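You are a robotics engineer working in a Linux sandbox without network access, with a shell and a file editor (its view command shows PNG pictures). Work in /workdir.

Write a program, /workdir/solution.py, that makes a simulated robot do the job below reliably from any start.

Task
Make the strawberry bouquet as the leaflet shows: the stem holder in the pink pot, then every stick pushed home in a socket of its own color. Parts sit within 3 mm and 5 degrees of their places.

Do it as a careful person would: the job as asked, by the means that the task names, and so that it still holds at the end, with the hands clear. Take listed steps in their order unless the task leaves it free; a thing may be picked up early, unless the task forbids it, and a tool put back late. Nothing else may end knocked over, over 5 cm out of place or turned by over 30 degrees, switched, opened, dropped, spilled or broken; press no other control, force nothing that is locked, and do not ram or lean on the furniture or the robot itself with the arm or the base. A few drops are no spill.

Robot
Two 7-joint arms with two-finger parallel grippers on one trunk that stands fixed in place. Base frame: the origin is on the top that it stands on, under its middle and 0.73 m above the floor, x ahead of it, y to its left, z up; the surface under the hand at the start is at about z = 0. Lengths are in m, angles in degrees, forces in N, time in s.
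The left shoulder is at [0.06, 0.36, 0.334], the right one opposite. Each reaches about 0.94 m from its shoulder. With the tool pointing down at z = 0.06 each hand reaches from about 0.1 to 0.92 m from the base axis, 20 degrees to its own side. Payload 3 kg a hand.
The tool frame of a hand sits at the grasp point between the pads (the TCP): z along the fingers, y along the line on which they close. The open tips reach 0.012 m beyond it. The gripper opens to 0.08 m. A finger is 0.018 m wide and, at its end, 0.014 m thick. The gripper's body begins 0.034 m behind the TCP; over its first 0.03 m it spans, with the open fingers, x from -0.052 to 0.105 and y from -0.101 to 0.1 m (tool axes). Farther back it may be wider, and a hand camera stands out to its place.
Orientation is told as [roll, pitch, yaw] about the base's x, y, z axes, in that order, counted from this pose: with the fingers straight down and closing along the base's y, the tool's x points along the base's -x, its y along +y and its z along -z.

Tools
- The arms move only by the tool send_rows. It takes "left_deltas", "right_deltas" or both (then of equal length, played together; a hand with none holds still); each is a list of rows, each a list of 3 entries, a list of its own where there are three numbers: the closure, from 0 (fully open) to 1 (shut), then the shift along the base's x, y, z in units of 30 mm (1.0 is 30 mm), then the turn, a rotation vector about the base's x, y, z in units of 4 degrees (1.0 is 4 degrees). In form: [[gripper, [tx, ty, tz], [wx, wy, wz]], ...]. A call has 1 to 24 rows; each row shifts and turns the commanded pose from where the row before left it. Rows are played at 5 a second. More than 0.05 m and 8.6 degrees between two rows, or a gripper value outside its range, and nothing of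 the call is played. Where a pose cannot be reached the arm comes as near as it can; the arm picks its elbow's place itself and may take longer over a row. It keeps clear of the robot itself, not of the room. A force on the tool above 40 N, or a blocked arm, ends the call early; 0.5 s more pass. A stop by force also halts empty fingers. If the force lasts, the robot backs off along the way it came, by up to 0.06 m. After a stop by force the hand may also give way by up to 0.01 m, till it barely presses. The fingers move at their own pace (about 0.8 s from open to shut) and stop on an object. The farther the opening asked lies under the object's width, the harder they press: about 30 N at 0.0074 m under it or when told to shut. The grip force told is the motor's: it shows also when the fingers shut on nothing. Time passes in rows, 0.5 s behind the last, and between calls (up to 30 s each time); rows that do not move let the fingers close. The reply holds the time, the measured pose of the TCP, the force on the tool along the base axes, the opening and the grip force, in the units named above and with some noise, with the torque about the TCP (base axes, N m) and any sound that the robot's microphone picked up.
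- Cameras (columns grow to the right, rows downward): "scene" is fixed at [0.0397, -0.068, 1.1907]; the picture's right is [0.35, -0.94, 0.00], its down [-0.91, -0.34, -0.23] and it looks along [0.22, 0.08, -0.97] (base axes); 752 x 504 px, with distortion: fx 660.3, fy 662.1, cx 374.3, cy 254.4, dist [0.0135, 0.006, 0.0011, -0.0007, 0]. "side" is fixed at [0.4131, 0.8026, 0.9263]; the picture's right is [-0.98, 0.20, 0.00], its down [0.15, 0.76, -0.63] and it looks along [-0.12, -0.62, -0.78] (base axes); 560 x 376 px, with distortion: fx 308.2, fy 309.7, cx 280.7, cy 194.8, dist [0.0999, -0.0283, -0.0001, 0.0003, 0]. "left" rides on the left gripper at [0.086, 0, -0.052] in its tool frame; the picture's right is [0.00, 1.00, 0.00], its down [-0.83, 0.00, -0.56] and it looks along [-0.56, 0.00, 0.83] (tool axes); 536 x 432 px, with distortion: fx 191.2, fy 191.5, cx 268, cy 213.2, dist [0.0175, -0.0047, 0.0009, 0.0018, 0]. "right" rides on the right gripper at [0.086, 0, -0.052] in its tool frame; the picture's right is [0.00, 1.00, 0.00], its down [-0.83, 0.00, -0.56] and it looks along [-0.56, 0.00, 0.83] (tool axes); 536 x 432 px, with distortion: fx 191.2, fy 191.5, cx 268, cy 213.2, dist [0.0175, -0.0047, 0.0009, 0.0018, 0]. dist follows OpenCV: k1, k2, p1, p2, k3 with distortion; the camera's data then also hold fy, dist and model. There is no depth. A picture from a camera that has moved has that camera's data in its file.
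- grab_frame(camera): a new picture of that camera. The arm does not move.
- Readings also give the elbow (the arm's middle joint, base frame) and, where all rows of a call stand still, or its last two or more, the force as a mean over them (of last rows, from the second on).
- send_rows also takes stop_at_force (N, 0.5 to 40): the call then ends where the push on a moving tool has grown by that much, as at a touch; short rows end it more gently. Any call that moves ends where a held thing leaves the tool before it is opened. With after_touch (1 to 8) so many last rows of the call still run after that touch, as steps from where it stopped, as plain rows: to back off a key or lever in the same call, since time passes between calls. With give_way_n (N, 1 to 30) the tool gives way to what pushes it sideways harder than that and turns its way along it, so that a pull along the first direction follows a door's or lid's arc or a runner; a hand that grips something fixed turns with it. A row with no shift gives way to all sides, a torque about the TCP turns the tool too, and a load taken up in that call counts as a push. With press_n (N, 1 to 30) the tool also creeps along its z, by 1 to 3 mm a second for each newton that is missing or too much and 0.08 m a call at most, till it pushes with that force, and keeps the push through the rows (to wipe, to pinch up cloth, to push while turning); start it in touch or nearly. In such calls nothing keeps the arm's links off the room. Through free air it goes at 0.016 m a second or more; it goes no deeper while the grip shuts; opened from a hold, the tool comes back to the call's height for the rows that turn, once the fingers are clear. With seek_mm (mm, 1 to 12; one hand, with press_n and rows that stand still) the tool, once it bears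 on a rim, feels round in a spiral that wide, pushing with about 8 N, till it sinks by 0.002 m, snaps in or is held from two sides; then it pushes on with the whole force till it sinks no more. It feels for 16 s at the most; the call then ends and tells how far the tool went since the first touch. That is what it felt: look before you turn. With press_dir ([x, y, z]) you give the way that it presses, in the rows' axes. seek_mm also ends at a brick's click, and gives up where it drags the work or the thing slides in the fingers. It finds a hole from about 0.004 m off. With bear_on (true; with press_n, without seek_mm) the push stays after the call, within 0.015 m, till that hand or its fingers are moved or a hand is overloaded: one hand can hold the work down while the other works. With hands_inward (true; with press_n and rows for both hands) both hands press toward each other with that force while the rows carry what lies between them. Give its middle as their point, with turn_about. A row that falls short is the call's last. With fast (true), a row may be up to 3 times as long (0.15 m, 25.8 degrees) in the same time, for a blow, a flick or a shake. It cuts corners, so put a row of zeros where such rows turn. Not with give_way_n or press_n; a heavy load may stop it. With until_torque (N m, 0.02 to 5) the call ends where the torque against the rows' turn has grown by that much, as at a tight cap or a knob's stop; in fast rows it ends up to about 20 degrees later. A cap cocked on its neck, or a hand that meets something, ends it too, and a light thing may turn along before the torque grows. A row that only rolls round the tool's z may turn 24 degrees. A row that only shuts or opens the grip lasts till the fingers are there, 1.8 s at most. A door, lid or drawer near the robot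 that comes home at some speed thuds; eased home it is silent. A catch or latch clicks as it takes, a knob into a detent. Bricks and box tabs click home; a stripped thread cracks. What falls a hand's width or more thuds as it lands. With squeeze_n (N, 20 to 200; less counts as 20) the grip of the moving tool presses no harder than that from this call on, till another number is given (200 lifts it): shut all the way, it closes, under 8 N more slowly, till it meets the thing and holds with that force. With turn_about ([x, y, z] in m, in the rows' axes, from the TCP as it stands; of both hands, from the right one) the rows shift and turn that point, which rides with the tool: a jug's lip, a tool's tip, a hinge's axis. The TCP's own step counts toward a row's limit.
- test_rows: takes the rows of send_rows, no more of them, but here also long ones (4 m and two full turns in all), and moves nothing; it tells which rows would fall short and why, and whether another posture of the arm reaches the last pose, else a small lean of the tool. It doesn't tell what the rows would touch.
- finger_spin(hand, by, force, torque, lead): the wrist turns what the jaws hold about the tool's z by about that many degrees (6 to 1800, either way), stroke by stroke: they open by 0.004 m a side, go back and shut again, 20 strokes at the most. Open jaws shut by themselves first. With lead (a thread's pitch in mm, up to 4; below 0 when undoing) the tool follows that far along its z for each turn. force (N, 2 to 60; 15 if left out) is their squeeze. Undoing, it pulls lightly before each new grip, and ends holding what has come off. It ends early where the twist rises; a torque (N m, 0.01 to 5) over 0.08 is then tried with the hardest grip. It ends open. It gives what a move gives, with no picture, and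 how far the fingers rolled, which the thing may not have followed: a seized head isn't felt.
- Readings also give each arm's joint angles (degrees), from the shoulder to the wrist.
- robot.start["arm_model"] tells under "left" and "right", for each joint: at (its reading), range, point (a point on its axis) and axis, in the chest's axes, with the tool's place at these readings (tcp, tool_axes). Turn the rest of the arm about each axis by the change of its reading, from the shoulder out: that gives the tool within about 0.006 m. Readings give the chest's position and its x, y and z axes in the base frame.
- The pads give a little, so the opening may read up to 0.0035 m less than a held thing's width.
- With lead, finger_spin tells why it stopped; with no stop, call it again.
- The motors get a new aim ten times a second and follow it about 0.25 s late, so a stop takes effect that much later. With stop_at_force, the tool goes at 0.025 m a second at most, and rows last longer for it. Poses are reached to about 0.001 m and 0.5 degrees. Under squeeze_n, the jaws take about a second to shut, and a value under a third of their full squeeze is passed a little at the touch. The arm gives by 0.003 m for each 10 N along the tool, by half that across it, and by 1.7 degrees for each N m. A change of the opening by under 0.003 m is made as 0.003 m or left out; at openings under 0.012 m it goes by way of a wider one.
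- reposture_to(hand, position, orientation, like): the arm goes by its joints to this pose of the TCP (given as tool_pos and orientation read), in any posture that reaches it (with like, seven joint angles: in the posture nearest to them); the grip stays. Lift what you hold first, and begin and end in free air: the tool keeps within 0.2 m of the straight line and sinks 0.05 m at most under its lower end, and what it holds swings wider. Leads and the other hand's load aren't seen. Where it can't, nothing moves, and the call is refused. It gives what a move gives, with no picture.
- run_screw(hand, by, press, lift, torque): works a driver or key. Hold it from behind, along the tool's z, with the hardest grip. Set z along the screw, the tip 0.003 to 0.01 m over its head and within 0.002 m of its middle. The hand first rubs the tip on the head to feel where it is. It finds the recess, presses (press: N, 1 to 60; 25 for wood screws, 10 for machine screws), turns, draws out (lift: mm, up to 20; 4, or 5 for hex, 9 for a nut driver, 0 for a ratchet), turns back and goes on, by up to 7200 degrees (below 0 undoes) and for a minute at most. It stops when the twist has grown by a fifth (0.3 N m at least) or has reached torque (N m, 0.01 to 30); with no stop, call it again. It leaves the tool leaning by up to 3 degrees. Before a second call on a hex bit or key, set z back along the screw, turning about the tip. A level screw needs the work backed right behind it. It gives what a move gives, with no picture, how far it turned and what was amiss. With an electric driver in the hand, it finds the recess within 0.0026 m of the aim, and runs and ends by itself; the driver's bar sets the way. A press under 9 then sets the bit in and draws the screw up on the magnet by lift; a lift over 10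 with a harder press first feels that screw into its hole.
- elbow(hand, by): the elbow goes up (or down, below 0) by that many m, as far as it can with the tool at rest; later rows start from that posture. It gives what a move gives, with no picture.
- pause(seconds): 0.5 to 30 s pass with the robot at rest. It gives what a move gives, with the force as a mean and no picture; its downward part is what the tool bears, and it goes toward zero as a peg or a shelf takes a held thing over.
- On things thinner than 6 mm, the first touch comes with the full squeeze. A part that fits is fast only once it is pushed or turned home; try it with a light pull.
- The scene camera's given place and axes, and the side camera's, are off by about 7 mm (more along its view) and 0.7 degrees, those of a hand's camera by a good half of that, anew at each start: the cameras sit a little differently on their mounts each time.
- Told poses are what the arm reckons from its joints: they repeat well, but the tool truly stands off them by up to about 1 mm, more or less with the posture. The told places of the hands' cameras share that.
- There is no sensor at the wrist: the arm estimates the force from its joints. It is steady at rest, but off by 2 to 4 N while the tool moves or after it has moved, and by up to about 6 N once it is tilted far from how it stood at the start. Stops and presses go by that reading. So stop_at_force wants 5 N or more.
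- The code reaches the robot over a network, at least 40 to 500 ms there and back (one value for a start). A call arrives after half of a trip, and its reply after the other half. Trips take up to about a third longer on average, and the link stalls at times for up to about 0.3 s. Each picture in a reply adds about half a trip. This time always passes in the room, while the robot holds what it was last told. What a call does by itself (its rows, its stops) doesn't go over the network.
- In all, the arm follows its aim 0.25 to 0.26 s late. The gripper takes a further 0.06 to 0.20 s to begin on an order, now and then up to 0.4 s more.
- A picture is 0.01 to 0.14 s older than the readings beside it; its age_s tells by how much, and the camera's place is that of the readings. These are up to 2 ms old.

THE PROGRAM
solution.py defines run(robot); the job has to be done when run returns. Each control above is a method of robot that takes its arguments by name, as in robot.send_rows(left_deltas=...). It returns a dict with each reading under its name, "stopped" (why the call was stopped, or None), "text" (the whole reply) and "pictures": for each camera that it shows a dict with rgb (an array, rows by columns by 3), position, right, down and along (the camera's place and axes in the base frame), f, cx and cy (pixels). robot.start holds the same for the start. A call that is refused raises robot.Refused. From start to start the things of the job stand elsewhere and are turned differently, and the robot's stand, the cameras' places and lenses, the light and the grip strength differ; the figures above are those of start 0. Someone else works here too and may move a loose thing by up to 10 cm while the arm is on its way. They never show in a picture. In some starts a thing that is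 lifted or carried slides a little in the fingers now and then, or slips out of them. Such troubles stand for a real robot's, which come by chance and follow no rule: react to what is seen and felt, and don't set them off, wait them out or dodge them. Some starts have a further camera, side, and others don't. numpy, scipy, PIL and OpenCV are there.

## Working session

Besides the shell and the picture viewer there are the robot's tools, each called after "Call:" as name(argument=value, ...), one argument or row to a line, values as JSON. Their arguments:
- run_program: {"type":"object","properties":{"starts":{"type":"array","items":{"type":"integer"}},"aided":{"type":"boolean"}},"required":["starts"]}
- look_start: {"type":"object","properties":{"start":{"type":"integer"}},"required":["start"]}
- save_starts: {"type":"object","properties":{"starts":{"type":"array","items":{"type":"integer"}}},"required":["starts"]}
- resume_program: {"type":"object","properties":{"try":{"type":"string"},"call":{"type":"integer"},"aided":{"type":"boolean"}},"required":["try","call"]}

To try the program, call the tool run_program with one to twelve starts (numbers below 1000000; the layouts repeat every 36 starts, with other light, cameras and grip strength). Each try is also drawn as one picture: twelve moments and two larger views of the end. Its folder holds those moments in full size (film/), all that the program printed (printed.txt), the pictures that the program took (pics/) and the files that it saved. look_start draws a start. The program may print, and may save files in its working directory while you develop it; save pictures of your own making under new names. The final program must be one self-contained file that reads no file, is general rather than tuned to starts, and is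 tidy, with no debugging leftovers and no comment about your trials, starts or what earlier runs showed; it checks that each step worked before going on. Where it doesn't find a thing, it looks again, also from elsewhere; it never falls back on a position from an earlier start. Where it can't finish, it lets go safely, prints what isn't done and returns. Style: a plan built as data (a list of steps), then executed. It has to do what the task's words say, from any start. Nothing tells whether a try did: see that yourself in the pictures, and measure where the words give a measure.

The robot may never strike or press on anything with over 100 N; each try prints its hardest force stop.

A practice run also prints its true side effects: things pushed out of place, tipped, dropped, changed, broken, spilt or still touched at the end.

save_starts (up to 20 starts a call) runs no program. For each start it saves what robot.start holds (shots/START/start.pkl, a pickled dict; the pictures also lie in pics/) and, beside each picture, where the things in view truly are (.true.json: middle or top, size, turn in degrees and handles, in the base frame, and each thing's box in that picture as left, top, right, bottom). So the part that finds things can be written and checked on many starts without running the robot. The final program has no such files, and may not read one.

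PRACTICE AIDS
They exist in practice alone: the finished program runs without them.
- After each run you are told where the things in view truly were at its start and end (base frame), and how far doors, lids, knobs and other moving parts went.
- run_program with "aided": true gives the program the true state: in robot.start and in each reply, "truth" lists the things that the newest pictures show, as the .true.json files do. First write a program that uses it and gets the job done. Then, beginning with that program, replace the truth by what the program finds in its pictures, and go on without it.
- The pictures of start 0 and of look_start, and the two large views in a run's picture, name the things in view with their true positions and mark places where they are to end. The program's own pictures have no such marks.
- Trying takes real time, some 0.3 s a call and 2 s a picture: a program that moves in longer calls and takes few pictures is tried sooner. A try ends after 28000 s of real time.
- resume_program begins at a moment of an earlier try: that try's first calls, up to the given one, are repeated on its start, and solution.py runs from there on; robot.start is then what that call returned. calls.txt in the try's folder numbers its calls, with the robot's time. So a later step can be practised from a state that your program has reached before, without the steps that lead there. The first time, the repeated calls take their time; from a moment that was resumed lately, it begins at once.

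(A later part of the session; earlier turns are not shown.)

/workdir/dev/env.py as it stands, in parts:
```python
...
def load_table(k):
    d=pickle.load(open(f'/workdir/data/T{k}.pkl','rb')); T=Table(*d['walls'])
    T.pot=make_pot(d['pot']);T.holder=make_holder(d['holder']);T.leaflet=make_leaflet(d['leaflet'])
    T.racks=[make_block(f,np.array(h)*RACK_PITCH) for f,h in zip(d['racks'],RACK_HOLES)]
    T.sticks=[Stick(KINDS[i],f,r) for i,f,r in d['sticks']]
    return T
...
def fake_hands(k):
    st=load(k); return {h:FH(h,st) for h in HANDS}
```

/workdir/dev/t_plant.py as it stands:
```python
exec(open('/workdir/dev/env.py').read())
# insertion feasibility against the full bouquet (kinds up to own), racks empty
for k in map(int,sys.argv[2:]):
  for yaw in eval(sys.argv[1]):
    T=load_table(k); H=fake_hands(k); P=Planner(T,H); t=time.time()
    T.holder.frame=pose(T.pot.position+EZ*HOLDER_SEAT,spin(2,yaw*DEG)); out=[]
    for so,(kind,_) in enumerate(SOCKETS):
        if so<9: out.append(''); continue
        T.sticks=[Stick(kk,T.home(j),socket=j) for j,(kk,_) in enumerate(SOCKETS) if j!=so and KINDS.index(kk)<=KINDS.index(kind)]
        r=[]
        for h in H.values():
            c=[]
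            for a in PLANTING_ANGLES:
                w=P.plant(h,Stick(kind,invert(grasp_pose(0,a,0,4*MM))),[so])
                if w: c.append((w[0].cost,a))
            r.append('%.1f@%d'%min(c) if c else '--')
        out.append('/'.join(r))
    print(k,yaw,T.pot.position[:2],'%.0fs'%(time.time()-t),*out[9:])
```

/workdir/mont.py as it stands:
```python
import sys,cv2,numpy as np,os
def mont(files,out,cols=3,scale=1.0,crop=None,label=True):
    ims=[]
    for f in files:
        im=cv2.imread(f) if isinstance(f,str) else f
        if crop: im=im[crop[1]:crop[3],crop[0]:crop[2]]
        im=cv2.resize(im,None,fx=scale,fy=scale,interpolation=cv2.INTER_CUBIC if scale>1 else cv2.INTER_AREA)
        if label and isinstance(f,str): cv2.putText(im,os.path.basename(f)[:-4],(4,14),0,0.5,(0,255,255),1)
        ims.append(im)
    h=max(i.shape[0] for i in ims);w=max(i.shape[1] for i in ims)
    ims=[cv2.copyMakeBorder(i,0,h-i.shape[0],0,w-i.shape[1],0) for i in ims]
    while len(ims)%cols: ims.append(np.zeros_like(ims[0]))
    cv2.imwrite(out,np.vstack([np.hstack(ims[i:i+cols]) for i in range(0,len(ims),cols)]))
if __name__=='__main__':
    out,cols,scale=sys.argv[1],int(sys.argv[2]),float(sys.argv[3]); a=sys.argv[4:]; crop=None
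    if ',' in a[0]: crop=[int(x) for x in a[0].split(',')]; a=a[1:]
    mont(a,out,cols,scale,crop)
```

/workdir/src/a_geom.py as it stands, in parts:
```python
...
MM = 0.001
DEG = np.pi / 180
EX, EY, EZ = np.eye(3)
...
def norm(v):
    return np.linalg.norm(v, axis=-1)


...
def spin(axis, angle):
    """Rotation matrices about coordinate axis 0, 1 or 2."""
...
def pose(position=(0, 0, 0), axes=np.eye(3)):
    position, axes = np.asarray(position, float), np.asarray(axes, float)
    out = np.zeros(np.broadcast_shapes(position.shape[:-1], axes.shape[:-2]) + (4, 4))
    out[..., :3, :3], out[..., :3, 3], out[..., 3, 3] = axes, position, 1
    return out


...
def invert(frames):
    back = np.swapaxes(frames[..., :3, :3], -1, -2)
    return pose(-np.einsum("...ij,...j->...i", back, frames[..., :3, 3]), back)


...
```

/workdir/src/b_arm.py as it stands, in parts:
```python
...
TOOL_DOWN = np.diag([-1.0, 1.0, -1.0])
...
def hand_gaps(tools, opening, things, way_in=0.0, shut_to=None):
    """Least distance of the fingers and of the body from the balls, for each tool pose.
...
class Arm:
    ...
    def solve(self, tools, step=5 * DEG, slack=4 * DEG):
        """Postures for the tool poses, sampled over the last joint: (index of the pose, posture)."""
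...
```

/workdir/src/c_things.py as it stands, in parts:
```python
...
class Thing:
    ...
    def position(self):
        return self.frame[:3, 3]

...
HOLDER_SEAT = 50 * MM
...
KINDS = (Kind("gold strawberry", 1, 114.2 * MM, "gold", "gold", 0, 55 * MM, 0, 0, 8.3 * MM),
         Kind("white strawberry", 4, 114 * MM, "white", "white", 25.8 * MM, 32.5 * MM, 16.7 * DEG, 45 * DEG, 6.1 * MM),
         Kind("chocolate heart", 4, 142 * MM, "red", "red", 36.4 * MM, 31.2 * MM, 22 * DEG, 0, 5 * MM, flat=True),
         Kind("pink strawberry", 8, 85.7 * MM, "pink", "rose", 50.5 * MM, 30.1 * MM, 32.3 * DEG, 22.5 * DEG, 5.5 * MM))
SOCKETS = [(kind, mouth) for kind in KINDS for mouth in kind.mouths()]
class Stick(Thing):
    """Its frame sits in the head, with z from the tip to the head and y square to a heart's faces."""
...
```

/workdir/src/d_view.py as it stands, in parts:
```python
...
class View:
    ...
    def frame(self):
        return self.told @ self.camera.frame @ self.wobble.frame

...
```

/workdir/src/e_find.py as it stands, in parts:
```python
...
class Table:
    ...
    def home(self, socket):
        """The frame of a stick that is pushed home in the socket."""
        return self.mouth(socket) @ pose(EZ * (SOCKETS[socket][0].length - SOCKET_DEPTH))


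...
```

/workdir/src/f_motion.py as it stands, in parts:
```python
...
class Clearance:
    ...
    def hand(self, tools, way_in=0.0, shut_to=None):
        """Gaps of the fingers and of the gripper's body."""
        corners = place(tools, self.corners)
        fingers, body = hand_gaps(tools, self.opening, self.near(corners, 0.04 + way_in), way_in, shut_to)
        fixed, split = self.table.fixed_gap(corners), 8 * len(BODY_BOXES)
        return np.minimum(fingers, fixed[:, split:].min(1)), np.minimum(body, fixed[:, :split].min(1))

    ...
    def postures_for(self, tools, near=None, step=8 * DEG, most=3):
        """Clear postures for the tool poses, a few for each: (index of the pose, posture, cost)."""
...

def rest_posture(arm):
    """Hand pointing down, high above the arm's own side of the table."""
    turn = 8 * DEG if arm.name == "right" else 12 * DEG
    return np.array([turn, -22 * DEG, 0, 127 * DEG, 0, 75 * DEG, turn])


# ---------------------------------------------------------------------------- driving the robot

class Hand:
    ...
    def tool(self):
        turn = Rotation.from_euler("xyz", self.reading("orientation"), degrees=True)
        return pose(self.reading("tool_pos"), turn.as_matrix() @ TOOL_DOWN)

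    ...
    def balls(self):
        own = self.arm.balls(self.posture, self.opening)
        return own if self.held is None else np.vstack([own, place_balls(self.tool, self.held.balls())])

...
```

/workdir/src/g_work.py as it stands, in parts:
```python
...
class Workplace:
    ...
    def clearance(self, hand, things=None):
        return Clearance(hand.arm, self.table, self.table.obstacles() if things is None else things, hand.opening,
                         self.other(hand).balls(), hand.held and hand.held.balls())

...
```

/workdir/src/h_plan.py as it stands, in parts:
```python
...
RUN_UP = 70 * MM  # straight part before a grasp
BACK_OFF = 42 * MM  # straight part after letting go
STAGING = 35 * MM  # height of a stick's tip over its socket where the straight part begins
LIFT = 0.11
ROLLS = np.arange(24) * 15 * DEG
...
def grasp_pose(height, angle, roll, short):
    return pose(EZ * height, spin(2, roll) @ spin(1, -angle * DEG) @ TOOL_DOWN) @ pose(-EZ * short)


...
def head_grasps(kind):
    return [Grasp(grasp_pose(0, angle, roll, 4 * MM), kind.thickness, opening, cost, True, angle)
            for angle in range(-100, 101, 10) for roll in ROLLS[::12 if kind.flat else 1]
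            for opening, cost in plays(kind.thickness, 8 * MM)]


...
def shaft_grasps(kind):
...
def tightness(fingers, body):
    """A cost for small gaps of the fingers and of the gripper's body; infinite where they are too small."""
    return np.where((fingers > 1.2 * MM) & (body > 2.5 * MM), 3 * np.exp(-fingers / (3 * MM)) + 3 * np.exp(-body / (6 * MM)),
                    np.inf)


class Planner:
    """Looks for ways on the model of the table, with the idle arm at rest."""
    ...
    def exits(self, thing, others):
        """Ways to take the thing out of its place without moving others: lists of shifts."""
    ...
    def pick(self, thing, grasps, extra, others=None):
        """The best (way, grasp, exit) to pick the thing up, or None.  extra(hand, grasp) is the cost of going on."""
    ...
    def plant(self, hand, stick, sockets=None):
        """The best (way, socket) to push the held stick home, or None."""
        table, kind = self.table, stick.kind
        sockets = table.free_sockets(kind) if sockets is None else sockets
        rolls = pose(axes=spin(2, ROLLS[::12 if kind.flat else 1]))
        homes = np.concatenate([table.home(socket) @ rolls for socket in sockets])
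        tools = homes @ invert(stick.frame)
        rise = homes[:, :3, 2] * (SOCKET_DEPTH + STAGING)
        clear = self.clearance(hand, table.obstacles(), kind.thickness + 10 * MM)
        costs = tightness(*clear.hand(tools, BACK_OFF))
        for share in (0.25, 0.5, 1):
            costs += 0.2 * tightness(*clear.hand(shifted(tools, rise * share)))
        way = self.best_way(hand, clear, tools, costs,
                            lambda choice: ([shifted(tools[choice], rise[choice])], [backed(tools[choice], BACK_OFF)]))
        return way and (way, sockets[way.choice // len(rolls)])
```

```bash
cd /workdir && cat > dev/t_plant2.py <<'EOF'
exec(open('/workdir/dev/env.py').read())
for k in map(int,sys.argv[2:]):
  for yaw in eval(sys.argv[1]):
    T=load_table(k); H=fake_hands(k); P=Planner(T,H); t=time.time()
    T.holder.frame=pose(T.pot.position+EZ*HOLDER_SEAT,spin(2,yaw*DEG)); out=[]
    for so in (11,12,13,14):
      kind=KINDS[3]; o=[]
      for nb in ([],[so-1],[so+1]):
        T.sticks=[Stick(kk,T.home(j),socket=j) for j,(kk,_) in enumerate(SOCKETS) if j<9 or j in nb]
        c=[]
        for h in H.values():
            for a in range(-30,71,10):
                w=P.plant(h,Stick(kind,invert(grasp_pose(0,a,0,4*MM))),[so])
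                if w: c.append((w[0].cost+(a/50)**2,h.name[0],a))
        o.append('%.1f%s%d'%min(c)+'(%d)'%len(c) if c else '--')
      out.append('/'.join(o))
    print(k,yaw,*out,sep='  ')
EOF
export OMP_NUM_THREADS=1; python3 dev/t_plant2.py "[0,15,30,45,60,75]" 19 5 > /tmp/a.txt & python3 dev/t_plant2.py "[0,15,30,45,60,75]" 9 23 > /tmp/b.txt; wait; cat /tmp/a.txt /tmp/b.txt
```

```text
19  0  --/--/--  1.8r0(2)/2.0r0(2)/2.0r0(2)  1.8l0(2)/2.0l0(2)/2.0l0(2)  --/--/--
19  15  1.6l0(3)/1.7l0(3)/1.8l0(3)  --/--/--  1.1l-10(11)/1.3l-10(11)/1.3l-10(11)  0.5l-10(8)/0.6l-10(8)/0.5l-10(8)
19  30  1.1r0(13)/1.1r0(13)/1.2r0(13)  --/--/--  1.7r0(2)/1.8r0(2)/1.9r0(2)  0.4l-10(12)/0.6l-10(12)/0.5l-10(12)
19  45  1.1r0(2)/1.2r0(2)/1.3r0(2)  1.1l0(3)/1.3l0(3)/1.2l0(3)  --/--/--  0.4l-10(16)/0.6l-10(16)/0.5l-10(16)
19  60  --/--/--  1.0l0(12)/1.2l0(12)/1.1l0(12)  0.5l-10(9)/0.5l-10(9)/0.6l-10(9)  0.4l-10(19)/0.5l-10(19)/0.4l-10(19)
19  75  --/--/--  1.8r0(4)/1.9r0(4)/1.8r0(4)  0.4l-10(13)/0.5l-10(13)/0.6l-10(13)  0.4l-10(18)/0.5l-10(18)/0.4l-10(18)
5  0  0.5r-10(20)/0.5r-10(20)/0.6r-10(20)  0.7r-20(15)/0.9r-20(15)/0.8r-20(15)  --/--/--  2.5r-30(5)/2.5r-30(5)/2.5r-30(5)
5  15  0.5r-20(18)/0.6r-20(18)/0.6r-20(18)  0.7l-20(10)/0.8l-20(10)/0.8l-10(10)  --/--/--  0.9l0(7)/1.0l0(7)/0.9l0(7)
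5  30  0.6r-10(17)/0.6r-10(17)/0.7r-10(17)  1.4l-30(11)/1.5l-30(11)/1.4l-30(11)  --/--/--  0.9r-10(8)/1.0r-10(8)/0.9r-10(8)
5  45  0.8l-20(11)/0.9l0(11)/1.0l-20(11)  3.3r40(1)/3.6r40(1)/3.3r40(1)  1.1l0(7)/1.1l0(7)/1.2l0(7)  0.5r-10(8)/0.6r-10(8)/0.5r-10(8)
5  60  0.7l-20(14)/0.8l-10(14)/0.8l-20(14)  --/--/--  0.8l0(5)/0.8l0(5)/1.0l0(5)  0.5r-10(8)/0.6r-20(8)/0.5r-20(8)
5  75  1.3l0(9)/1.3l0(9)/1.4l0(9)  --/--/--  0.7r-10(8)/0.7r-10(8)/0.8r-10(8)  0.4r-20(9)/0.5r-20(9)/0.5r-20(9)
9  0  --/--/--  2.4r-30(4)/2.4r-30(4)/2.4r-30(4)  0.9r0(2)/1.0r0(2)/1.1r0(2)  0.4l-10(20)/0.6l-10(20)/0.5l-10(20)
9  15  --/--/--  2.2l-20(10)/2.4l-20(10)/2.3l-20(10)  0.8l0(14)/0.8l0(14)/1.0l0(14)  0.4l-10(20)/0.6l-10(20)/0.5l-10(20)
9  30  --/--/--  0.9r0(1)/1.1r0(1)/0.9r0(1)  0.5l-10(18)/0.6l-10(18)/0.7l-10(18)  0.4l-10(22)/0.5l-10(22)/0.4l-10(22)
9  45  2.0r-30(6)/2.1r-30(6)/2.2r-30(6)  1.0l0(2)/1.1l0(2)/1.0l0(2)  0.4l-10(19)/0.5l-10(19)/0.6l-10(19)  0.4l-10(19)/0.5l-10(19)/0.4l-10(19)
9  60  2.7l-20(6)/2.7l-20(6)/2.7l-20(6)  0.9l-10(6)/1.1l-10(6)/1.1l-10(6)  0.4l-10(19)/0.5l-10(19)/0.6l-10(19)  0.4l-10(20)/0.5l-10(20)/0.4l-10(20)
9  75  1.0r0(1)/1.0r0(1)/1.1r0(1)  0.6l-10(18)/0.8l-10(18)/0.7l-10(18)  0.4l-10(20)/0.4l-10(20)/0.5l-10(20)  0.3l-10(22)/0.5l-10(22)/0.4l-10(22)
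23  0  0.5r-20(20)/0.5r-20(20)/0.6r-20(20)  0.8l-10(15)/0.9r-10(15)/0.8r-10(15)  --/--/--  1.6l0(3)/1.8l0(3)/1.7l0(3)
23  15  0.5r-20(18)/0.6r-20(18)/0.7r-20(18)  0.7l-20(9)/0.8l-20(9)/0.8l-20(9)  --/--/--  0.8l0(7)/1.0l0(7)/0.8l0(7)
23  30  0.6r-10(18)/0.6r-10(18)/0.7r-10(18)  1.4l-30(11)/1.5l-30(11)/1.4l-30(11)  --/--/--  1.0r-20(7)/1.2r-20(7)/1.2r-20(7)
23  45  0.8l-10(10)/0.9l0(10)/0.9l-10(10)  3.3r40(1)/3.7r40(1)/3.3r40(1)  2.4r30(4)/2.5r30(4)/2.6r30(4)  0.5r-10(8)/0.7r-10(8)/0.6r-10(8)
23  60  0.7l-20(12)/0.8l-20(12)/0.8l-20(12)  --/--/--  0.9l0(7)/1.0l0(7)/1.1l0(7)  0.5r-10(9)/0.7r-30(9)/0.6r-20(9)
23  75  2.3r-30(8)/2.4r0(8)/2.4r-30(8)  --/--/--  0.8r-20(7)/0.8r-10(7)/0.9r-10(7)  0.4r-20(9)/0.5r-20(9)/0.5r-20(9)
```

```bash
cd /workdir && python3 - <<'EOF'
exec(open('/workdir/dev/env.py').read())
H=fake_hands(0)
for h,y in(('right',-.36),('left',.44)):
    A=H[h].arm
    i,q=A.solve(pose([.45,y,.5],spin(2,0)@TOOL_DOWN),step=1*DEG)
    q=q[np.argsort(q[:,0])]
    s=1 if h=='right' else -1
    for want in(35,50,65):
        j=np.argmin(np.abs(q[:,0]/DEG-s*want)+np.abs(q[:,4]/DEG)*.01); b=A.balls(q[j],.08)
        print(h,np.round(q[j]/DEG),'ymin %.3f'%(b[3:,1]-b[3:,3]).min(),'ymax %.3f'%(b[3:,1]+b[3:,3]).max(),'xmax %.3f'%(b[:,0]+b[:,3]).max())
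EOF
```

```text
right [ 35. -34. -25. 123. -14.  88.  14.] ymin -0.567 ymax -0.240 xmax 0.510
right [ 49. -39. -34. 123. -21.  91.  21.] ymin -0.609 ymax -0.251 xmax 0.510
right [ 65. -47. -42. 122. -30.  96.  30.] ymin -0.656 ymax -0.251 xmax 0.510
left [-35. -36.  33. 122.  19.  90.  -7.] ymin 0.240 ymax 0.583 xmax 0.510
left [-49. -43.  41. 121.  27.  94. -15.] ymin 0.252 ymax 0.632 xmax 0.510
left [-65. -54.  46. 119.  37. 101. -25.] ymin 0.267 ymax 0.684 xmax 0.510
```

```bash
cd /workdir && python3 - <<'EOF'
s=open('/workdir/src/f_motion.py').read()
old=s[s.index("def rest_posture("):s.index("# ---------------------------------------------------------------------------- driving")]
new='''def rest_posture(arm):
    """Hand high above the arm's own side, and the shoulder turned so that it leaves most room for the other arm."""
    return np.array([50, -5, -47, 92, 0, 95, 5] if arm.name == "right" else [-50, -5, 60, 92, 0, 95, 10]) * DEG


'''
s=s.replace(old,new)
open('/workdir/src/f_motion.py','w').write(s)
exec(open('/workdir/dev/env.py').read())
for h in fake_hands(0).values():
    b=h.arm.balls(h.posture,.08); print(h.arm.tool(h.posture)[:3,3],'ymin %.3f'%(b[3:,1]-b[3:,3]).min(),'ymax %.3f'%(b[3:,1]+b[3:,3]).max(),'xmax %.3f'%(b[:,0]+b[:,3]).max())
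EOF
export OMP_NUM_THREADS=1; python3 dev/t_plant.py "[0,8,15,30,38,45]" 19 5 > /tmp/a.txt & python3 dev/t_plant.py "[0,8,15,30,38,45]" 9 23 > /tmp/b.txt; wait; cat /tmp/a.txt /tmp/b.txt
```

```text
[0.573 0.464 0.525] ymin 0.252 ymax 0.582 xmax 0.639
[ 0.58  -0.344  0.534] ymin -0.492 ymax -0.232 xmax 0.646
19 0 [ 0.234 -0.003] 1s 0.3@-30/0.3@-30 0.6@-30/0.4@-30 --/0.6@-10 2.8@0/2.0@0 2.0@0/2.7@0 0.9@0/-- 0.4@-30/0.6@-30 0.3@-30/0.3@-30
19 8 [ 0.234 -0.003] 1s 0.3@-30/0.3@-30 1.1@-30/0.4@-30 3.5@-10/0.9@0 2.2@0/2.0@0 --/1.4@-10 0.6@-10/2.0@0 0.4@-30/0.5@-30 0.3@-30/0.3@-30
19 15 [ 0.234 -0.003] 1s 0.4@40/0.3@-30 1.4@-20/0.4@-30 1.8@0/0.9@0 --/-- 0.9@-10/1.5@-10 0.5@-20/2.0@0 0.3@-30/0.5@-30 0.4@-20/0.4@-20
19 30 [ 0.234 -0.003] 1s 0.5@-20/0.3@-30 1.8@-30/0.5@-20 1.4@-10/1.2@0 --/-- 0.9@0/1.9@0 0.4@-30/1.7@0 0.3@-30/0.3@40 0.4@-20/0.4@-20
19 38 [ 0.234 -0.003] 1s 0.7@40/0.4@-30 1.9@0/0.5@-10 1.7@0/2.0@0 1.5@0/2.2@0 0.9@0/-- 0.4@-30/1.2@-10 0.3@-30/0.3@-30 0.4@-30/0.4@-30
19 45 [ 0.234 -0.003] 1s 0.8@-30/0.4@-30 --/0.6@-10 2.1@0/1.3@0 1.3@0/2.4@0 0.6@-10/-- 0.4@-30/0.8@-30 0.3@-30/0.3@-30 0.3@-30/0.3@-30
5 0 [ 0.322 -0.152] 1s 0.5@-10/0.4@-10 0.5@40/0.3@-30 1.2@0/0.4@-30 0.8@-20/0.7@-20 --/-- --/2.2@-30 --/0.4@-30 0.8@0/0.4@-10
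5 8 [ 0.322 -0.152] 1s 0.5@-10/0.4@-10 0.6@40/0.3@-30 1.3@0/0.4@-30 0.7@-20/1.0@-20 --/-- 0.9@0/1.9@-20 --/0.3@-30 0.5@-10/0.4@-10
5 15 [ 0.322 -0.152] 1s 0.4@-20/0.4@-20 0.7@-30/0.3@-30 1.1@-10/0.4@-30 0.7@-20/2.2@-20 --/-- 1.0@0/2.1@40 --/0.3@-30 0.5@-10/0.5@-10
5 30 [ 0.322 -0.152] 1s 0.4@-30/0.3@-30 0.9@-30/0.4@-30 0.9@-20/0.6@-30 0.7@-20/1.9@-20 --/-- --/0.9@-20 0.8@0/0.4@-20 0.5@-10/0.5@-10
5 38 [ 0.322 -0.152] 1s 0.5@-30/0.3@-30 1.1@-30/0.4@-30 0.9@-20/0.8@-30 1.0@0/2.4@40 --/2.2@30 --/0.5@-30 0.8@0/0.4@-20 0.5@-10/0.5@-10
5 45 [ 0.322 -0.152] 1s 0.5@40/0.3@-30 1.4@0/0.4@-30 0.8@-20/1.0@-10 --/3.0@40 1.4@0/2.0@-30 --/0.4@-30 0.5@-10/0.4@-10 0.5@-10/0.5@-10
9 0 [0.251 0.106] 1s 0.3@-30/0.4@-30 0.7@-20/0.5@-10 --/-- 3.0@30/1.1@0 1.2@0/1.1@0 0.4@-30/1.6@0 0.3@-30/0.6@40 0.3@-30/0.3@-30
9 8 [0.251 0.106] 1s 0.3@-30/0.4@-20 0.8@30/0.6@-10 --/-- 2.1@-30/1.0@-10 1.0@0/1.3@-10 0.4@-30/1.6@0 0.3@-30/0.5@-30 0.3@-30/0.3@-30
9 15 [0.251 0.106] 1s 0.3@-30/0.4@-20 1.2@30/0.6@-10 --/-- 2.2@-20/1.6@-30 1.0@0/1.1@0 0.4@-30/1.2@-30 0.3@-30/0.4@40 0.3@-30/0.3@-30
9 30 [0.251 0.106] 1s 0.4@-30/0.5@-10 2.0@30/1.5@0 --/-- --/1.1@0 0.6@-30/1.3@0 0.4@-30/0.9@-30 0.3@-30/0.4@40 0.3@-30/0.3@-30
9 38 [0.251 0.106] 1s 0.8@-30/0.5@-10 --/-- 2.7@-30/1.9@-30 1.4@0/1.0@0 0.4@-30/1.6@0 0.3@-30/0.7@-30 0.3@-30/0.3@40 0.3@-30/0.4@-30
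9 45 [0.251 0.106] 1s 1.0@-20/0.6@-10 --/-- 2.6@30/1.3@0 1.1@0/1.4@0 0.4@-30/1.6@0 0.3@-30/0.6@40 0.3@-30/0.3@-30 0.3@-30/0.4@-30
23 0 [ 0.312 -0.15 ] 1s 0.4@-20/0.4@-20 0.6@-30/0.3@-30 1.2@0/0.4@-30 0.9@-10/0.9@-10 --/-- --/2.5@-30 --/0.4@-30 0.7@-10/0.4@-20
23 8 [ 0.312 -0.15 ] 1s 0.4@-20/0.4@-20 0.6@-30/0.3@-30 1.3@0/0.4@-30 0.8@-20/1.2@-20 --/-- 1.2@0/2.3@-20 --/0.3@-30 0.5@-10/0.4@-20
23 15 [ 0.312 -0.15 ] 1s 0.4@-30/0.3@-30 0.7@-30/0.3@-30 1.1@-10/0.4@-30 0.7@-20/2.5@-20 --/-- 0.9@0/1.8@-10 --/0.3@-30 0.5@-10/0.4@-20
23 30 [ 0.312 -0.15 ] 1s 0.4@40/0.3@-30 0.9@-30/0.4@-30 0.9@-20/0.6@-30 0.7@-20/2.0@-20 --/-- --/1.0@-20 0.8@0/0.3@-30 0.5@-10/0.4@-10
23 38 [ 0.312 -0.15 ] 1s 0.5@-30/0.3@-30 1.2@-30/0.4@-30 0.9@-20/0.8@-10 1.0@0/2.6@-30 --/-- --/0.7@-30 0.8@0/0.4@-20 0.5@-20/0.4@-20
23 45 [ 0.312 -0.15 ] 1s 0.6@-30/0.3@-30 1.4@0/0.4@-30 0.9@-10/1.1@-10 --/3.1@40 --/2.2@30 --/0.4@-30 0.5@-10/0.4@-20 0.4@-20/0.4@-20
```

```bash
cd /workdir && python3 - <<'EOF'
s=open('/workdir/src/h_plan.py').read()
s=s.replace("STAGING = 35 * MM","STAGING = 12 * MM").replace("BACK_OFF = 42","BACK_OFF = 38")
s=s.replace("spin(2, ROLLS[::12 if kind.flat else 1]))\n        homes","spin(2, np.arange(0, 360, 180 if kind.flat else 7.5) * DEG))\n        homes")
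open('/workdir/src/h_plan.py','w').write(s)
EOF
export OMP_NUM_THREADS=1; python3 dev/t_plant.py "[0,8,38,45,53,83]" 19 5 > /tmp/a.txt & python3 dev/t_plant.py "[0,8,38,45,53,83]" 9 23 > /tmp/b.txt; wait; cat /tmp/a.txt /tmp/b.txt
```

```text
19 0 [ 0.234 -0.003] 2s 0.3@-30/0.3@-30 0.6@-30/0.4@-30 2.1@0/0.6@-10 2.5@0/1.8@0 1.7@0/2.4@0 0.6@-10/2.4@0 0.4@-30/0.6@-30 0.3@-30/0.3@-30
19 8 [ 0.234 -0.003] 2s 0.3@-30/0.3@-30 1.0@-20/0.4@-30 2.3@0/0.9@0 1.9@0/1.7@0 1.3@0/1.4@-10 0.6@-10/2.1@0 0.3@-30/0.5@-30 0.3@-30/0.4@-30
19 38 [ 0.234 -0.003] 2s 0.6@40/0.4@-30 1.8@0/0.5@-20 1.7@-10/1.7@0 1.6@0/2.1@0 0.8@-10/-- 0.4@-30/1.2@-20 0.3@-30/0.3@-30 0.4@-30/0.3@-30
19 45 [ 0.234 -0.003] 1s 0.8@-30/0.4@-30 2.7@0/0.6@-10 2.1@0/1.3@0 1.3@0/2.1@0 0.6@-10/2.1@0 0.4@-30/0.9@-30 0.3@-30/0.3@-30 0.3@-30/0.3@-30
19 53 [ 0.234 -0.003] 2s 1.2@-20/0.4@-30 2.6@0/0.6@-10 1.6@0/1.7@0 2.0@0/1.5@-10 0.6@-20/2.1@0 0.4@-30/0.7@-30 0.3@-30/0.4@-30 0.3@-30/0.3@-30
19 83 [ 0.234 -0.003] 2s 2.5@0/0.6@-10 1.6@-10/1.3@0 2.3@0/1.9@0 0.9@0/-- 0.4@-30/1.0@-20 0.3@-30/0.3@-30 0.4@-30/0.3@-30 0.5@-30/0.3@-30
5 0 [ 0.322 -0.152] 1s 0.5@-10/0.5@-10 0.5@-30/0.3@-30 1.3@0/0.4@-30 0.8@-20/0.7@-20 1.1@0/-- 1.1@0/2.2@-30 --/0.4@-30 0.6@-10/0.5@-10
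5 8 [ 0.322 -0.152] 1s 0.6@-10/0.5@-10 0.6@40/0.3@-30 1.3@0/0.4@-30 0.7@-20/1.0@-20 --/-- 1.0@0/1.7@-20 --/0.3@-30 0.5@-10/0.5@-10
5 38 [ 0.322 -0.152] 1s 0.5@-30/0.3@-30 1.1@-30/0.4@-30 0.8@-20/0.7@-20 1.0@0/2.2@30 --/2.3@30 1.0@0/0.5@-30 0.8@-10/0.4@-20 0.5@-10/0.5@-10
5 45 [ 0.322 -0.152] 1s 0.5@-30/0.3@-30 1.4@-30/0.4@-30 0.8@-20/0.8@-20 1.1@0/3.1@40 1.1@0/1.9@30 --/0.4@-30 0.6@-10/0.5@-10 0.5@-10/0.5@-10
5 53 [ 0.322 -0.152] 2s 0.6@-30/0.3@-30 1.4@0/0.4@-30 0.7@-20/1.3@-20 --/-- 1.0@0/1.7@-20 --/0.3@-30 0.5@-10/0.5@-10 0.5@-10/0.5@-10
5 83 [ 0.322 -0.152] 1s 1.2@0/0.4@-30 0.9@-20/0.6@-30 1.0@0/2.6@40 --/3.4@40 1.0@0/0.5@-30 0.9@0/0.4@-20 0.5@-10/0.5@-10 0.5@-30/0.3@-30
9 0 [0.251 0.106] 1s 0.3@40/0.4@-30 0.5@-30/0.6@-10 --/-- 2.3@-30/1.2@0 1.2@0/1.1@0 0.4@-30/1.6@-10 0.3@-30/0.5@-30 0.3@-30/0.3@40
9 8 [0.251 0.106] 1s 0.3@-30/0.4@-30 0.7@-30/0.6@-10 --/-- 2.0@-20/1.0@-10 1.0@0/1.5@0 0.4@-30/1.7@0 0.3@-30/0.5@-30 0.3@-30/0.3@-30
9 38 [0.251 0.106] 1s 0.5@-30/0.6@-10 2.4@30/-- 2.4@30/2.0@-30 1.4@0/1.1@0 0.4@-30/1.6@-10 0.3@-30/0.7@-30 0.3@-30/0.3@40 0.3@-30/0.3@-30
9 45 [0.251 0.106] 1s 0.8@-20/0.6@-10 --/-- 2.2@-20/1.2@0 1.2@0/1.5@0 0.4@-30/1.7@-10 0.3@-30/0.5@-30 0.3@-30/0.3@-30 0.3@-30/0.4@-30
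9 53 [0.251 0.106] 1s 0.7@-30/0.6@-10 --/-- 1.9@-10/1.1@0 1.0@0/1.5@0 0.4@-30/1.5@40 0.3@-30/0.6@40 0.3@-30/0.3@-30 0.3@-30/0.4@-30
9 83 [0.251 0.106] 1s 4.3@40/-- 3.8@30/3.3@40 1.5@0/1.2@0 0.4@-30/1.6@-10 0.3@-30/0.7@-30 0.3@-30/0.3@40 0.3@-30/0.3@-30 0.5@-30/0.6@-10
23 0 [ 0.312 -0.15 ] 1s 0.4@-20/0.4@-20 0.6@-30/0.3@-30 1.3@0/0.4@-30 0.9@-20/0.8@-20 --/-- --/2.5@-30 0.9@0/0.4@-30 0.6@-10/0.4@-20
23 8 [ 0.312 -0.15 ] 1s 0.4@-20/0.4@-30 0.6@-30/0.3@-30 1.4@-10/0.4@-30 0.8@-20/1.0@-20 --/-- 1.0@0/1.8@-20 0.9@0/0.3@-30 0.5@-20/0.4@-20
23 38 [ 0.312 -0.15 ] 1s 0.5@-30/0.3@-30 1.1@-30/0.4@-30 0.9@-20/0.7@-20 1.1@0/2.2@-30 --/2.7@30 1.0@0/0.6@-30 0.6@-10/0.4@-20 0.5@-20/0.4@-20
23 45 [ 0.312 -0.15 ] 2s 0.6@-30/0.3@-30 1.5@-30/0.4@-30 0.8@-20/1.0@-10 --/3.1@40 --/2.0@30 0.9@0/0.4@-30 0.5@-10/0.4@-20 0.4@-20/0.4@-20
23 53 [ 0.312 -0.15 ] 1s 0.6@-30/0.3@-30 1.4@0/0.4@-30 0.8@-20/1.4@-20 --/-- 1.0@0/1.7@-20 0.9@0/0.3@-30 0.5@-20/0.4@-20 0.4@-20/0.4@-20
23 83 [ 0.312 -0.15 ] 1s 1.2@0/0.4@-30 0.9@-20/0.7@-30 1.1@0/2.5@-30 --/3.5@40 0.9@0/0.5@-30 0.9@0/0.4@-20 0.5@-20/0.4@-20 0.5@40/0.3@-30
```

```bash
cd /workdir && cat > dev/t_pick.py <<'EOF'
exec(open('/workdir/dev/env.py').read())
def desc(r):
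    if not r: return '--'
    w,g,e=r; return '%.1f%s%s%d%s'%(w.cost,w.hand.name[0],'H' if g.on_head else 'S',g.angle,'' if len(e)==1 else '*')
for k in map(int,sys.argv[1:]):
    T=load_table(k); H=fake_hands(k); P=Planner(T,H); t=time.time(); out=[]
    r=P.pick(T.holder,HOLDER_GRASPS,lambda h,g:0); out.append('holder '+desc(r))
    T.holder.frame=pose(T.pot.position+EZ*HOLDER_SEAT)
    full=[Stick(kk,T.home(j),socket=j) for j,(kk,_) in enumerate(SOCKETS)]
    for s in sorted(T.sticks,key=lambda s:KINDS.index(s.kind)):
        if s.standing: continue
        G=head_grasps(s.kind)+shaft_grasps(s.kind); ex=lambda h,g:3*g.on_head; ki=KINDS.index(s.kind)
        base=[T.pot,T.holder,T.leaflet]+T.racks
        now=P.pick(s,G,ex,base+[o for o in T.sticks if KINDS.index(o.kind)>=ki]+[o for o in full if KINDS.index(o.kind)<ki])
        late=P.pick(s,G,ex,base+[o for o in T.sticks if KINDS.index(o.kind)>ki]+[o for o in full if KINDS.index(o.kind)<=ki])
        if not now or not late or now[0].cost>3 or late[0].cost>3:
            out.append('| %s(%.2f,%.2f) %s %s'%(s.kind.colour,*s.position[:2],desc(now),desc(late))+('' if now or late else ' alone '+desc(P.pick(s,G,ex,base))))
    print(k,'%.0fs'%(time.time()-t),*out)
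EOF
export OMP_NUM_THREADS=1; python3 dev/t_pick.py $(seq 0 12) > /tmp/a.txt & python3 dev/t_pick.py $(seq 13 24) > /tmp/b.txt; wait; cat /tmp/a.txt /tmp/b.txt
```

```text
0 5s holder -- | white(0.20,-0.16) 3.3lS78 3.1lS102* | red(0.46,-0.42) 4.9rS90 3.3rS90 | red(0.49,-0.11) -- 5.6rS90
1 6s holder -- | white(0.37,-0.18) 3.4lS90 3.3lS90* | red(0.50,-0.21) 3.1lS-90 2.4rS90 | pink(0.26,0.10) 3.3rS-130* --
2 6s holder -- | white(0.40,-0.27) -- -- alone -- | white(0.34,-0.24) 3.8lS102 4.2lS102* | white(0.20,-0.39) -- -- alone 5.4lS-130 | red(0.48,-0.21) -- -- alone -- | pink(0.30,-0.01) -- -- alone -- | pink(0.38,0.19) 3.2rS90* 3.0rS90*
3 4s holder 0.4lS0 | white(0.28,-0.17) 2.6lS115 4.0lS90* | red(0.50,-0.11) -- -- alone -- | pink(0.30,0.10) -- -- alone --
4 5s holder 0.1lS0 | white(0.33,-0.15) 3.8rS-130 3.8rS-130 | white(0.37,-0.14) -- -- alone 4.1rH80 | pink(0.29,0.10) 2.8lS130 --
5 5s holder 0.1lS0 | white(0.22,-0.32) -- -- alone -- | red(0.40,-0.22) -- -- alone --
6 7s holder 0.1lS0 | white(0.39,-0.18) 4.4lS102 5.0lS102 | red(0.48,-0.12) -- -- alone -- | red(0.21,-0.27) -- -- alone -- | pink(0.37,0.11) -- 3.0rS-65* | pink(0.27,0.04) 5.4lS130* --
7 4s holder 0.1lS0 | white(0.36,-0.22) 3.1rS78 3.0rS78 | white(0.22,-0.24) -- 5.3lH-100 | red(0.50,-0.17) 3.1rS90* 3.1rS90* | red(0.44,-0.29) -- 3.6lS90 | red(0.22,-0.15) -- -- alone --
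8 6s holder 0.1lS0 | gold(0.51,0.11) -- -- alone -- | red(0.43,-0.32) 8.7rS-90 5.4lS90 | pink(0.24,0.20) -- -- alone 3.2rS90 | pink(0.27,0.49) 4.2lS65 1.2lS78
9 5s holder 0.1lS0 | gold(0.32,0.01) 5.8lH70 5.8lH70 | white(0.45,-0.09) 4.3rS90* 4.0rS115 | red(0.51,-0.15) 6.8rS90 2.5rS90 | red(0.51,-0.04) -- 5.8rS90 | pink(0.39,0.36) -- 2.9lS90
10 6s holder 0.3lS0 | white(0.23,-0.15) 3.3lS-115* 1.3lS90* | red(0.50,-0.08) 3.8rS90 4.8rS90 | pink(0.32,0.09) 2.2rS102 3.2rS78
11 6s holder 0.3lS0 | white(0.30,-0.13) -- 2.1rS115* | red(0.51,-0.17) 4.6rS90 3.1rS90 | red(0.45,-0.08) -- -- alone -- | pink(0.22,0.09) -- -- alone 2.8rS102
12 5s holder -- | pink(0.22,0.06) -- -- alone 2.1rS90
13 6s holder 0.1lS0 | white(0.35,-0.18) 3.7lS102 3.3lS102 | red(0.50,-0.13) -- -- alone -- | pink(0.19,0.12) 2.7lS-90 3.1rS78
14 5s holder -- | white(0.36,-0.19) -- 1.9lS90 | red(0.39,-0.15) -- -- alone -- | red(0.30,-0.17) -- -- alone -- | pink(0.38,0.08) -- 4.1lH60*
15 6s holder -- | white(0.51,-0.03) 2.8lS102 3.4lS102 | red(0.51,-0.14) 6.7rS90 4.9rS90 | pink(0.31,0.09) -- -- alone 1.1rS102
16 5s holder 0.7lS0 | white(0.22,-0.19) -- 1.3lS-102 | red(0.45,-0.29) -- -- alone -- | red(0.51,-0.11) -- -- alone --
17 4s holder 0.1lS0 | red(0.48,-0.34) 3.0rS-90 3.0rS-90 | red(0.46,-0.23) -- -- alone --
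18 5s holder 0.1lS0 | red(0.47,-0.12) -- -- alone -- | pink(0.22,0.09) 2.9rS65* --
19 5s holder 0.1lS0 | white(0.46,-0.02) 2.3lS102 3.3rS90 | red(0.46,-0.09) -- -- alone -- | red(0.45,-0.15) 4.1lS-90* 3.7rS90* | pink(0.52,0.28) -- -- alone --
20 7s holder 0.1lS0 | white(0.26,-0.14) -- -- alone 3.2lS102 | red(0.49,-0.08) -- -- alone -- | red(0.48,-0.29) -- 3.4rS90 | red(0.29,-0.18) -- -- alone -- | pink(0.26,0.09) 2.4rS-90* 3.2rS-78* | pink(0.38,0.30) -- -- alone --
21 3s holder 0.1lS0 | white(0.22,-0.19) -- 2.3lS78* | red(0.49,-0.08) 3.8rS90 3.8rS90 | red(0.48,-0.23) 5.8lS-90* 3.3rS90*
22 6s holder 0.1lS0 | gold(0.21,-0.43) -- -- alone -- | white(0.35,-0.22) 4.9lS102 -- | red(0.28,-0.21) -- -- alone -- | pink(0.33,0.03) 4.0rS78* 4.8lH-90* | pink(0.29,0.01) -- -- alone --
23 9s holder 0.1lS0 | white(0.28,-0.28) 5.1lS130* 5.1lS130* | red(0.47,-0.40) 3.9rS90 3.4rS90 | red(0.19,-0.22) -- -- alone --
24 5s holder 0.1lS0 | red(0.49,-0.39) -- -- alone -- | pink(0.33,0.38) -- -- alone --
```

```bash
cd /workdir && cat > dev/why.py <<'EOF'
exec(open('/workdir/dev/env.py').read())
def why(P,s,others):
    T=P.table; others=[o for o in others+T.next_door if o is not s]
    G=head_grasps(s.kind)+shaft_grasps(s.kind); ex=P.exits(s,others); things=np.vstack([o.balls() for o in others])
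    tools=s.frame@np.array([g.tool for g in G]); out=[]
    for head in(True,False):
        op=min(g.opening for g in G if g.on_head==head); some=np.array([i for i,g in enumerate(G) if g.on_head==head and g.opening==op and tools[i,2,2]<-.2])
        if not len(some): continue
        ok=np.isfinite(tightness(*hand_gaps(tools[some],op,s.balls(),RUN_UP))); some=some[ok]
        if not len(some): continue
        h=P.hands['left']; c=P.clearance(h,things,op); f,b=c.hand(tools[some],RUN_UP,G[some[0]].width); j=np.argmax(np.minimum(f,b-.0013))
        good=some[np.isfinite(tightness(f,b))]; n=[len(set(P.clearance(h,things,op).postures_for(tools[good])[0])) if len(good) else 0 for h in P.hands.values()]
        out.append('%s best f%.1f b%.1f ok %d ik %s'%('H' if head else 'S',f[j]*1e3,b[j]*1e3,len(good),n))
    print(s.kind.colour,s.position,'tip',s.tip,'exits',len(ex),*out)
if __name__=='__main__':
  for a in sys.argv[1:]:
    k,x,y=eval(a); T=load_table(k); P=Planner(T,fake_hands(k)); s=min(T.sticks,key=lambda s:norm(s.position[:2]-[x,y]))
    print(k,end=' ');why(P,s,[T.pot,T.leaflet]+T.racks)
EOF
python3 dev/why.py 2,.4,-.27 2,.48,-.21 2,.3,-.01 3,.5,-.11 3,.3,.1 5,.22,-.32 5,.4,-.22 6,.21,-.27 7,.22,-.15 8,.51,.11 11,.45,-.08 14,.39,-.15 16,.45,-.29 19,.52,.28 20,.38,.3 22,.21,-.43 22,.29,.01 24,.33,.38 23,.19,-.22
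```

```text
2 white [ 0.399 -0.265  0.015] tip [ 0.292 -0.3    0.035] exits 4 H best f-1.5 b6.6 ok 0 ik [0, 0] S best f0.5 b1.4 ok 0 ik [0, 0]
2 red [ 0.479 -0.21   0.006] tip [ 0.422 -0.34   0.007] exits 4 S best f-1.1 b2.2 ok 0 ik [0, 0]
2 pink [ 0.295 -0.014  0.017] tip [0.218 0.022 0.027] exits 4 H best f-10.1 b-6.6 ok 0 ik [0, 0] S best f-0.5 b5.6 ok 0 ik [0, 0]
3 red [ 0.496 -0.113  0.007] tip [ 0.414 -0.229  0.007] exits 1 S best f1.0 b12.8 ok 0 ik [0, 0]
3 pink [0.297 0.097 0.017] tip [0.221 0.129 0.038] exits 4 H best f-14.0 b-10.7 ok 0 ik [0, 0] S best f-0.3 b2.6 ok 0 ik [0, 0]
5 white [ 0.224 -0.321  0.016] tip [ 0.232 -0.433  0.035] exits 4 H best f-15.5 b-11.0 ok 0 ik [0, 0] S best f-5.2 b5.7 ok 0 ik [0, 0]
5 red [ 0.396 -0.217  0.008] tip [ 0.256 -0.242  0.007] exits 4 S best f-2.5 b-0.3 ok 0 ik [0, 0]
6 red [ 0.213 -0.274  0.006] tip [ 0.22  -0.132  0.007] exits 4 S best f1.0 b24.4 ok 0 ik [0, 0]
7 red [ 0.224 -0.154  0.007] tip [ 0.238 -0.295  0.004] exits 4 S best f0.1 b31.8 ok 0 ik [0, 0]
8 gold [0.513 0.111 0.014] tip [0.5   0.223 0.028] exits 4 H best f-13.5 b-15.0 ok 0 ik [0, 0] S best f9.1 b-1.5 ok 0 ik [0, 0]
11 red [ 0.451 -0.076  0.007] tip [ 0.355 -0.18   0.007] exits 4 S best f0.0 b11.2 ok 0 ik [0, 0]
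14 red [ 0.387 -0.149  0.007] tip [ 0.496 -0.24   0.007] exits 4 S best f0.4 b21.4 ok 0 ik [0, 0]
16 red [ 0.447 -0.292  0.007] tip [ 0.502 -0.161  0.007] exits 4 S best f0.8 b7.4 ok 0 ik [0, 0]
19 pink [0.518 0.28  0.016] tip [0.602 0.295 0.031] exits 4 H best f-8.9 b-8.4 ok 0 ik [0, 0] S best f5.0 b-10.4 ok 0 ik [0, 0]
20 pink [0.38  0.303 0.016] tip [0.363 0.222 0.037] exits 4 H best f-12.4 b-7.3 ok 0 ik [0, 0] S best f0.2 b4.2 ok 0 ik [0, 0]
22 gold [ 0.212 -0.427  0.016] tip [ 0.204 -0.313  0.028] exits 4 H best f-7.8 b-5.4 ok 0 ik [0, 0] S best f-2.4 b-8.8 ok 0 ik [0, 0]
22 pink [0.29  0.01  0.018] tip [0.373 0.021 0.002] exits 4 H best f2.8 b-9.6 ok 0 ik [0, 0] S best f-3.9 b-2.0 ok 0 ik [0, 0]
24 pink [0.331 0.381 0.017] tip [0.25  0.361 0.038] exits 4 H best f-10.3 b-2.0 ok 0 ik [0, 0] S best f0.6 b29.1 ok 0 ik [0, 0]
23 red [ 0.19  -0.218  0.007] tip [ 0.219 -0.357  0.007] exits 4 S best f-6.9 b-1.4 ok 0 ik [0, 0]
```

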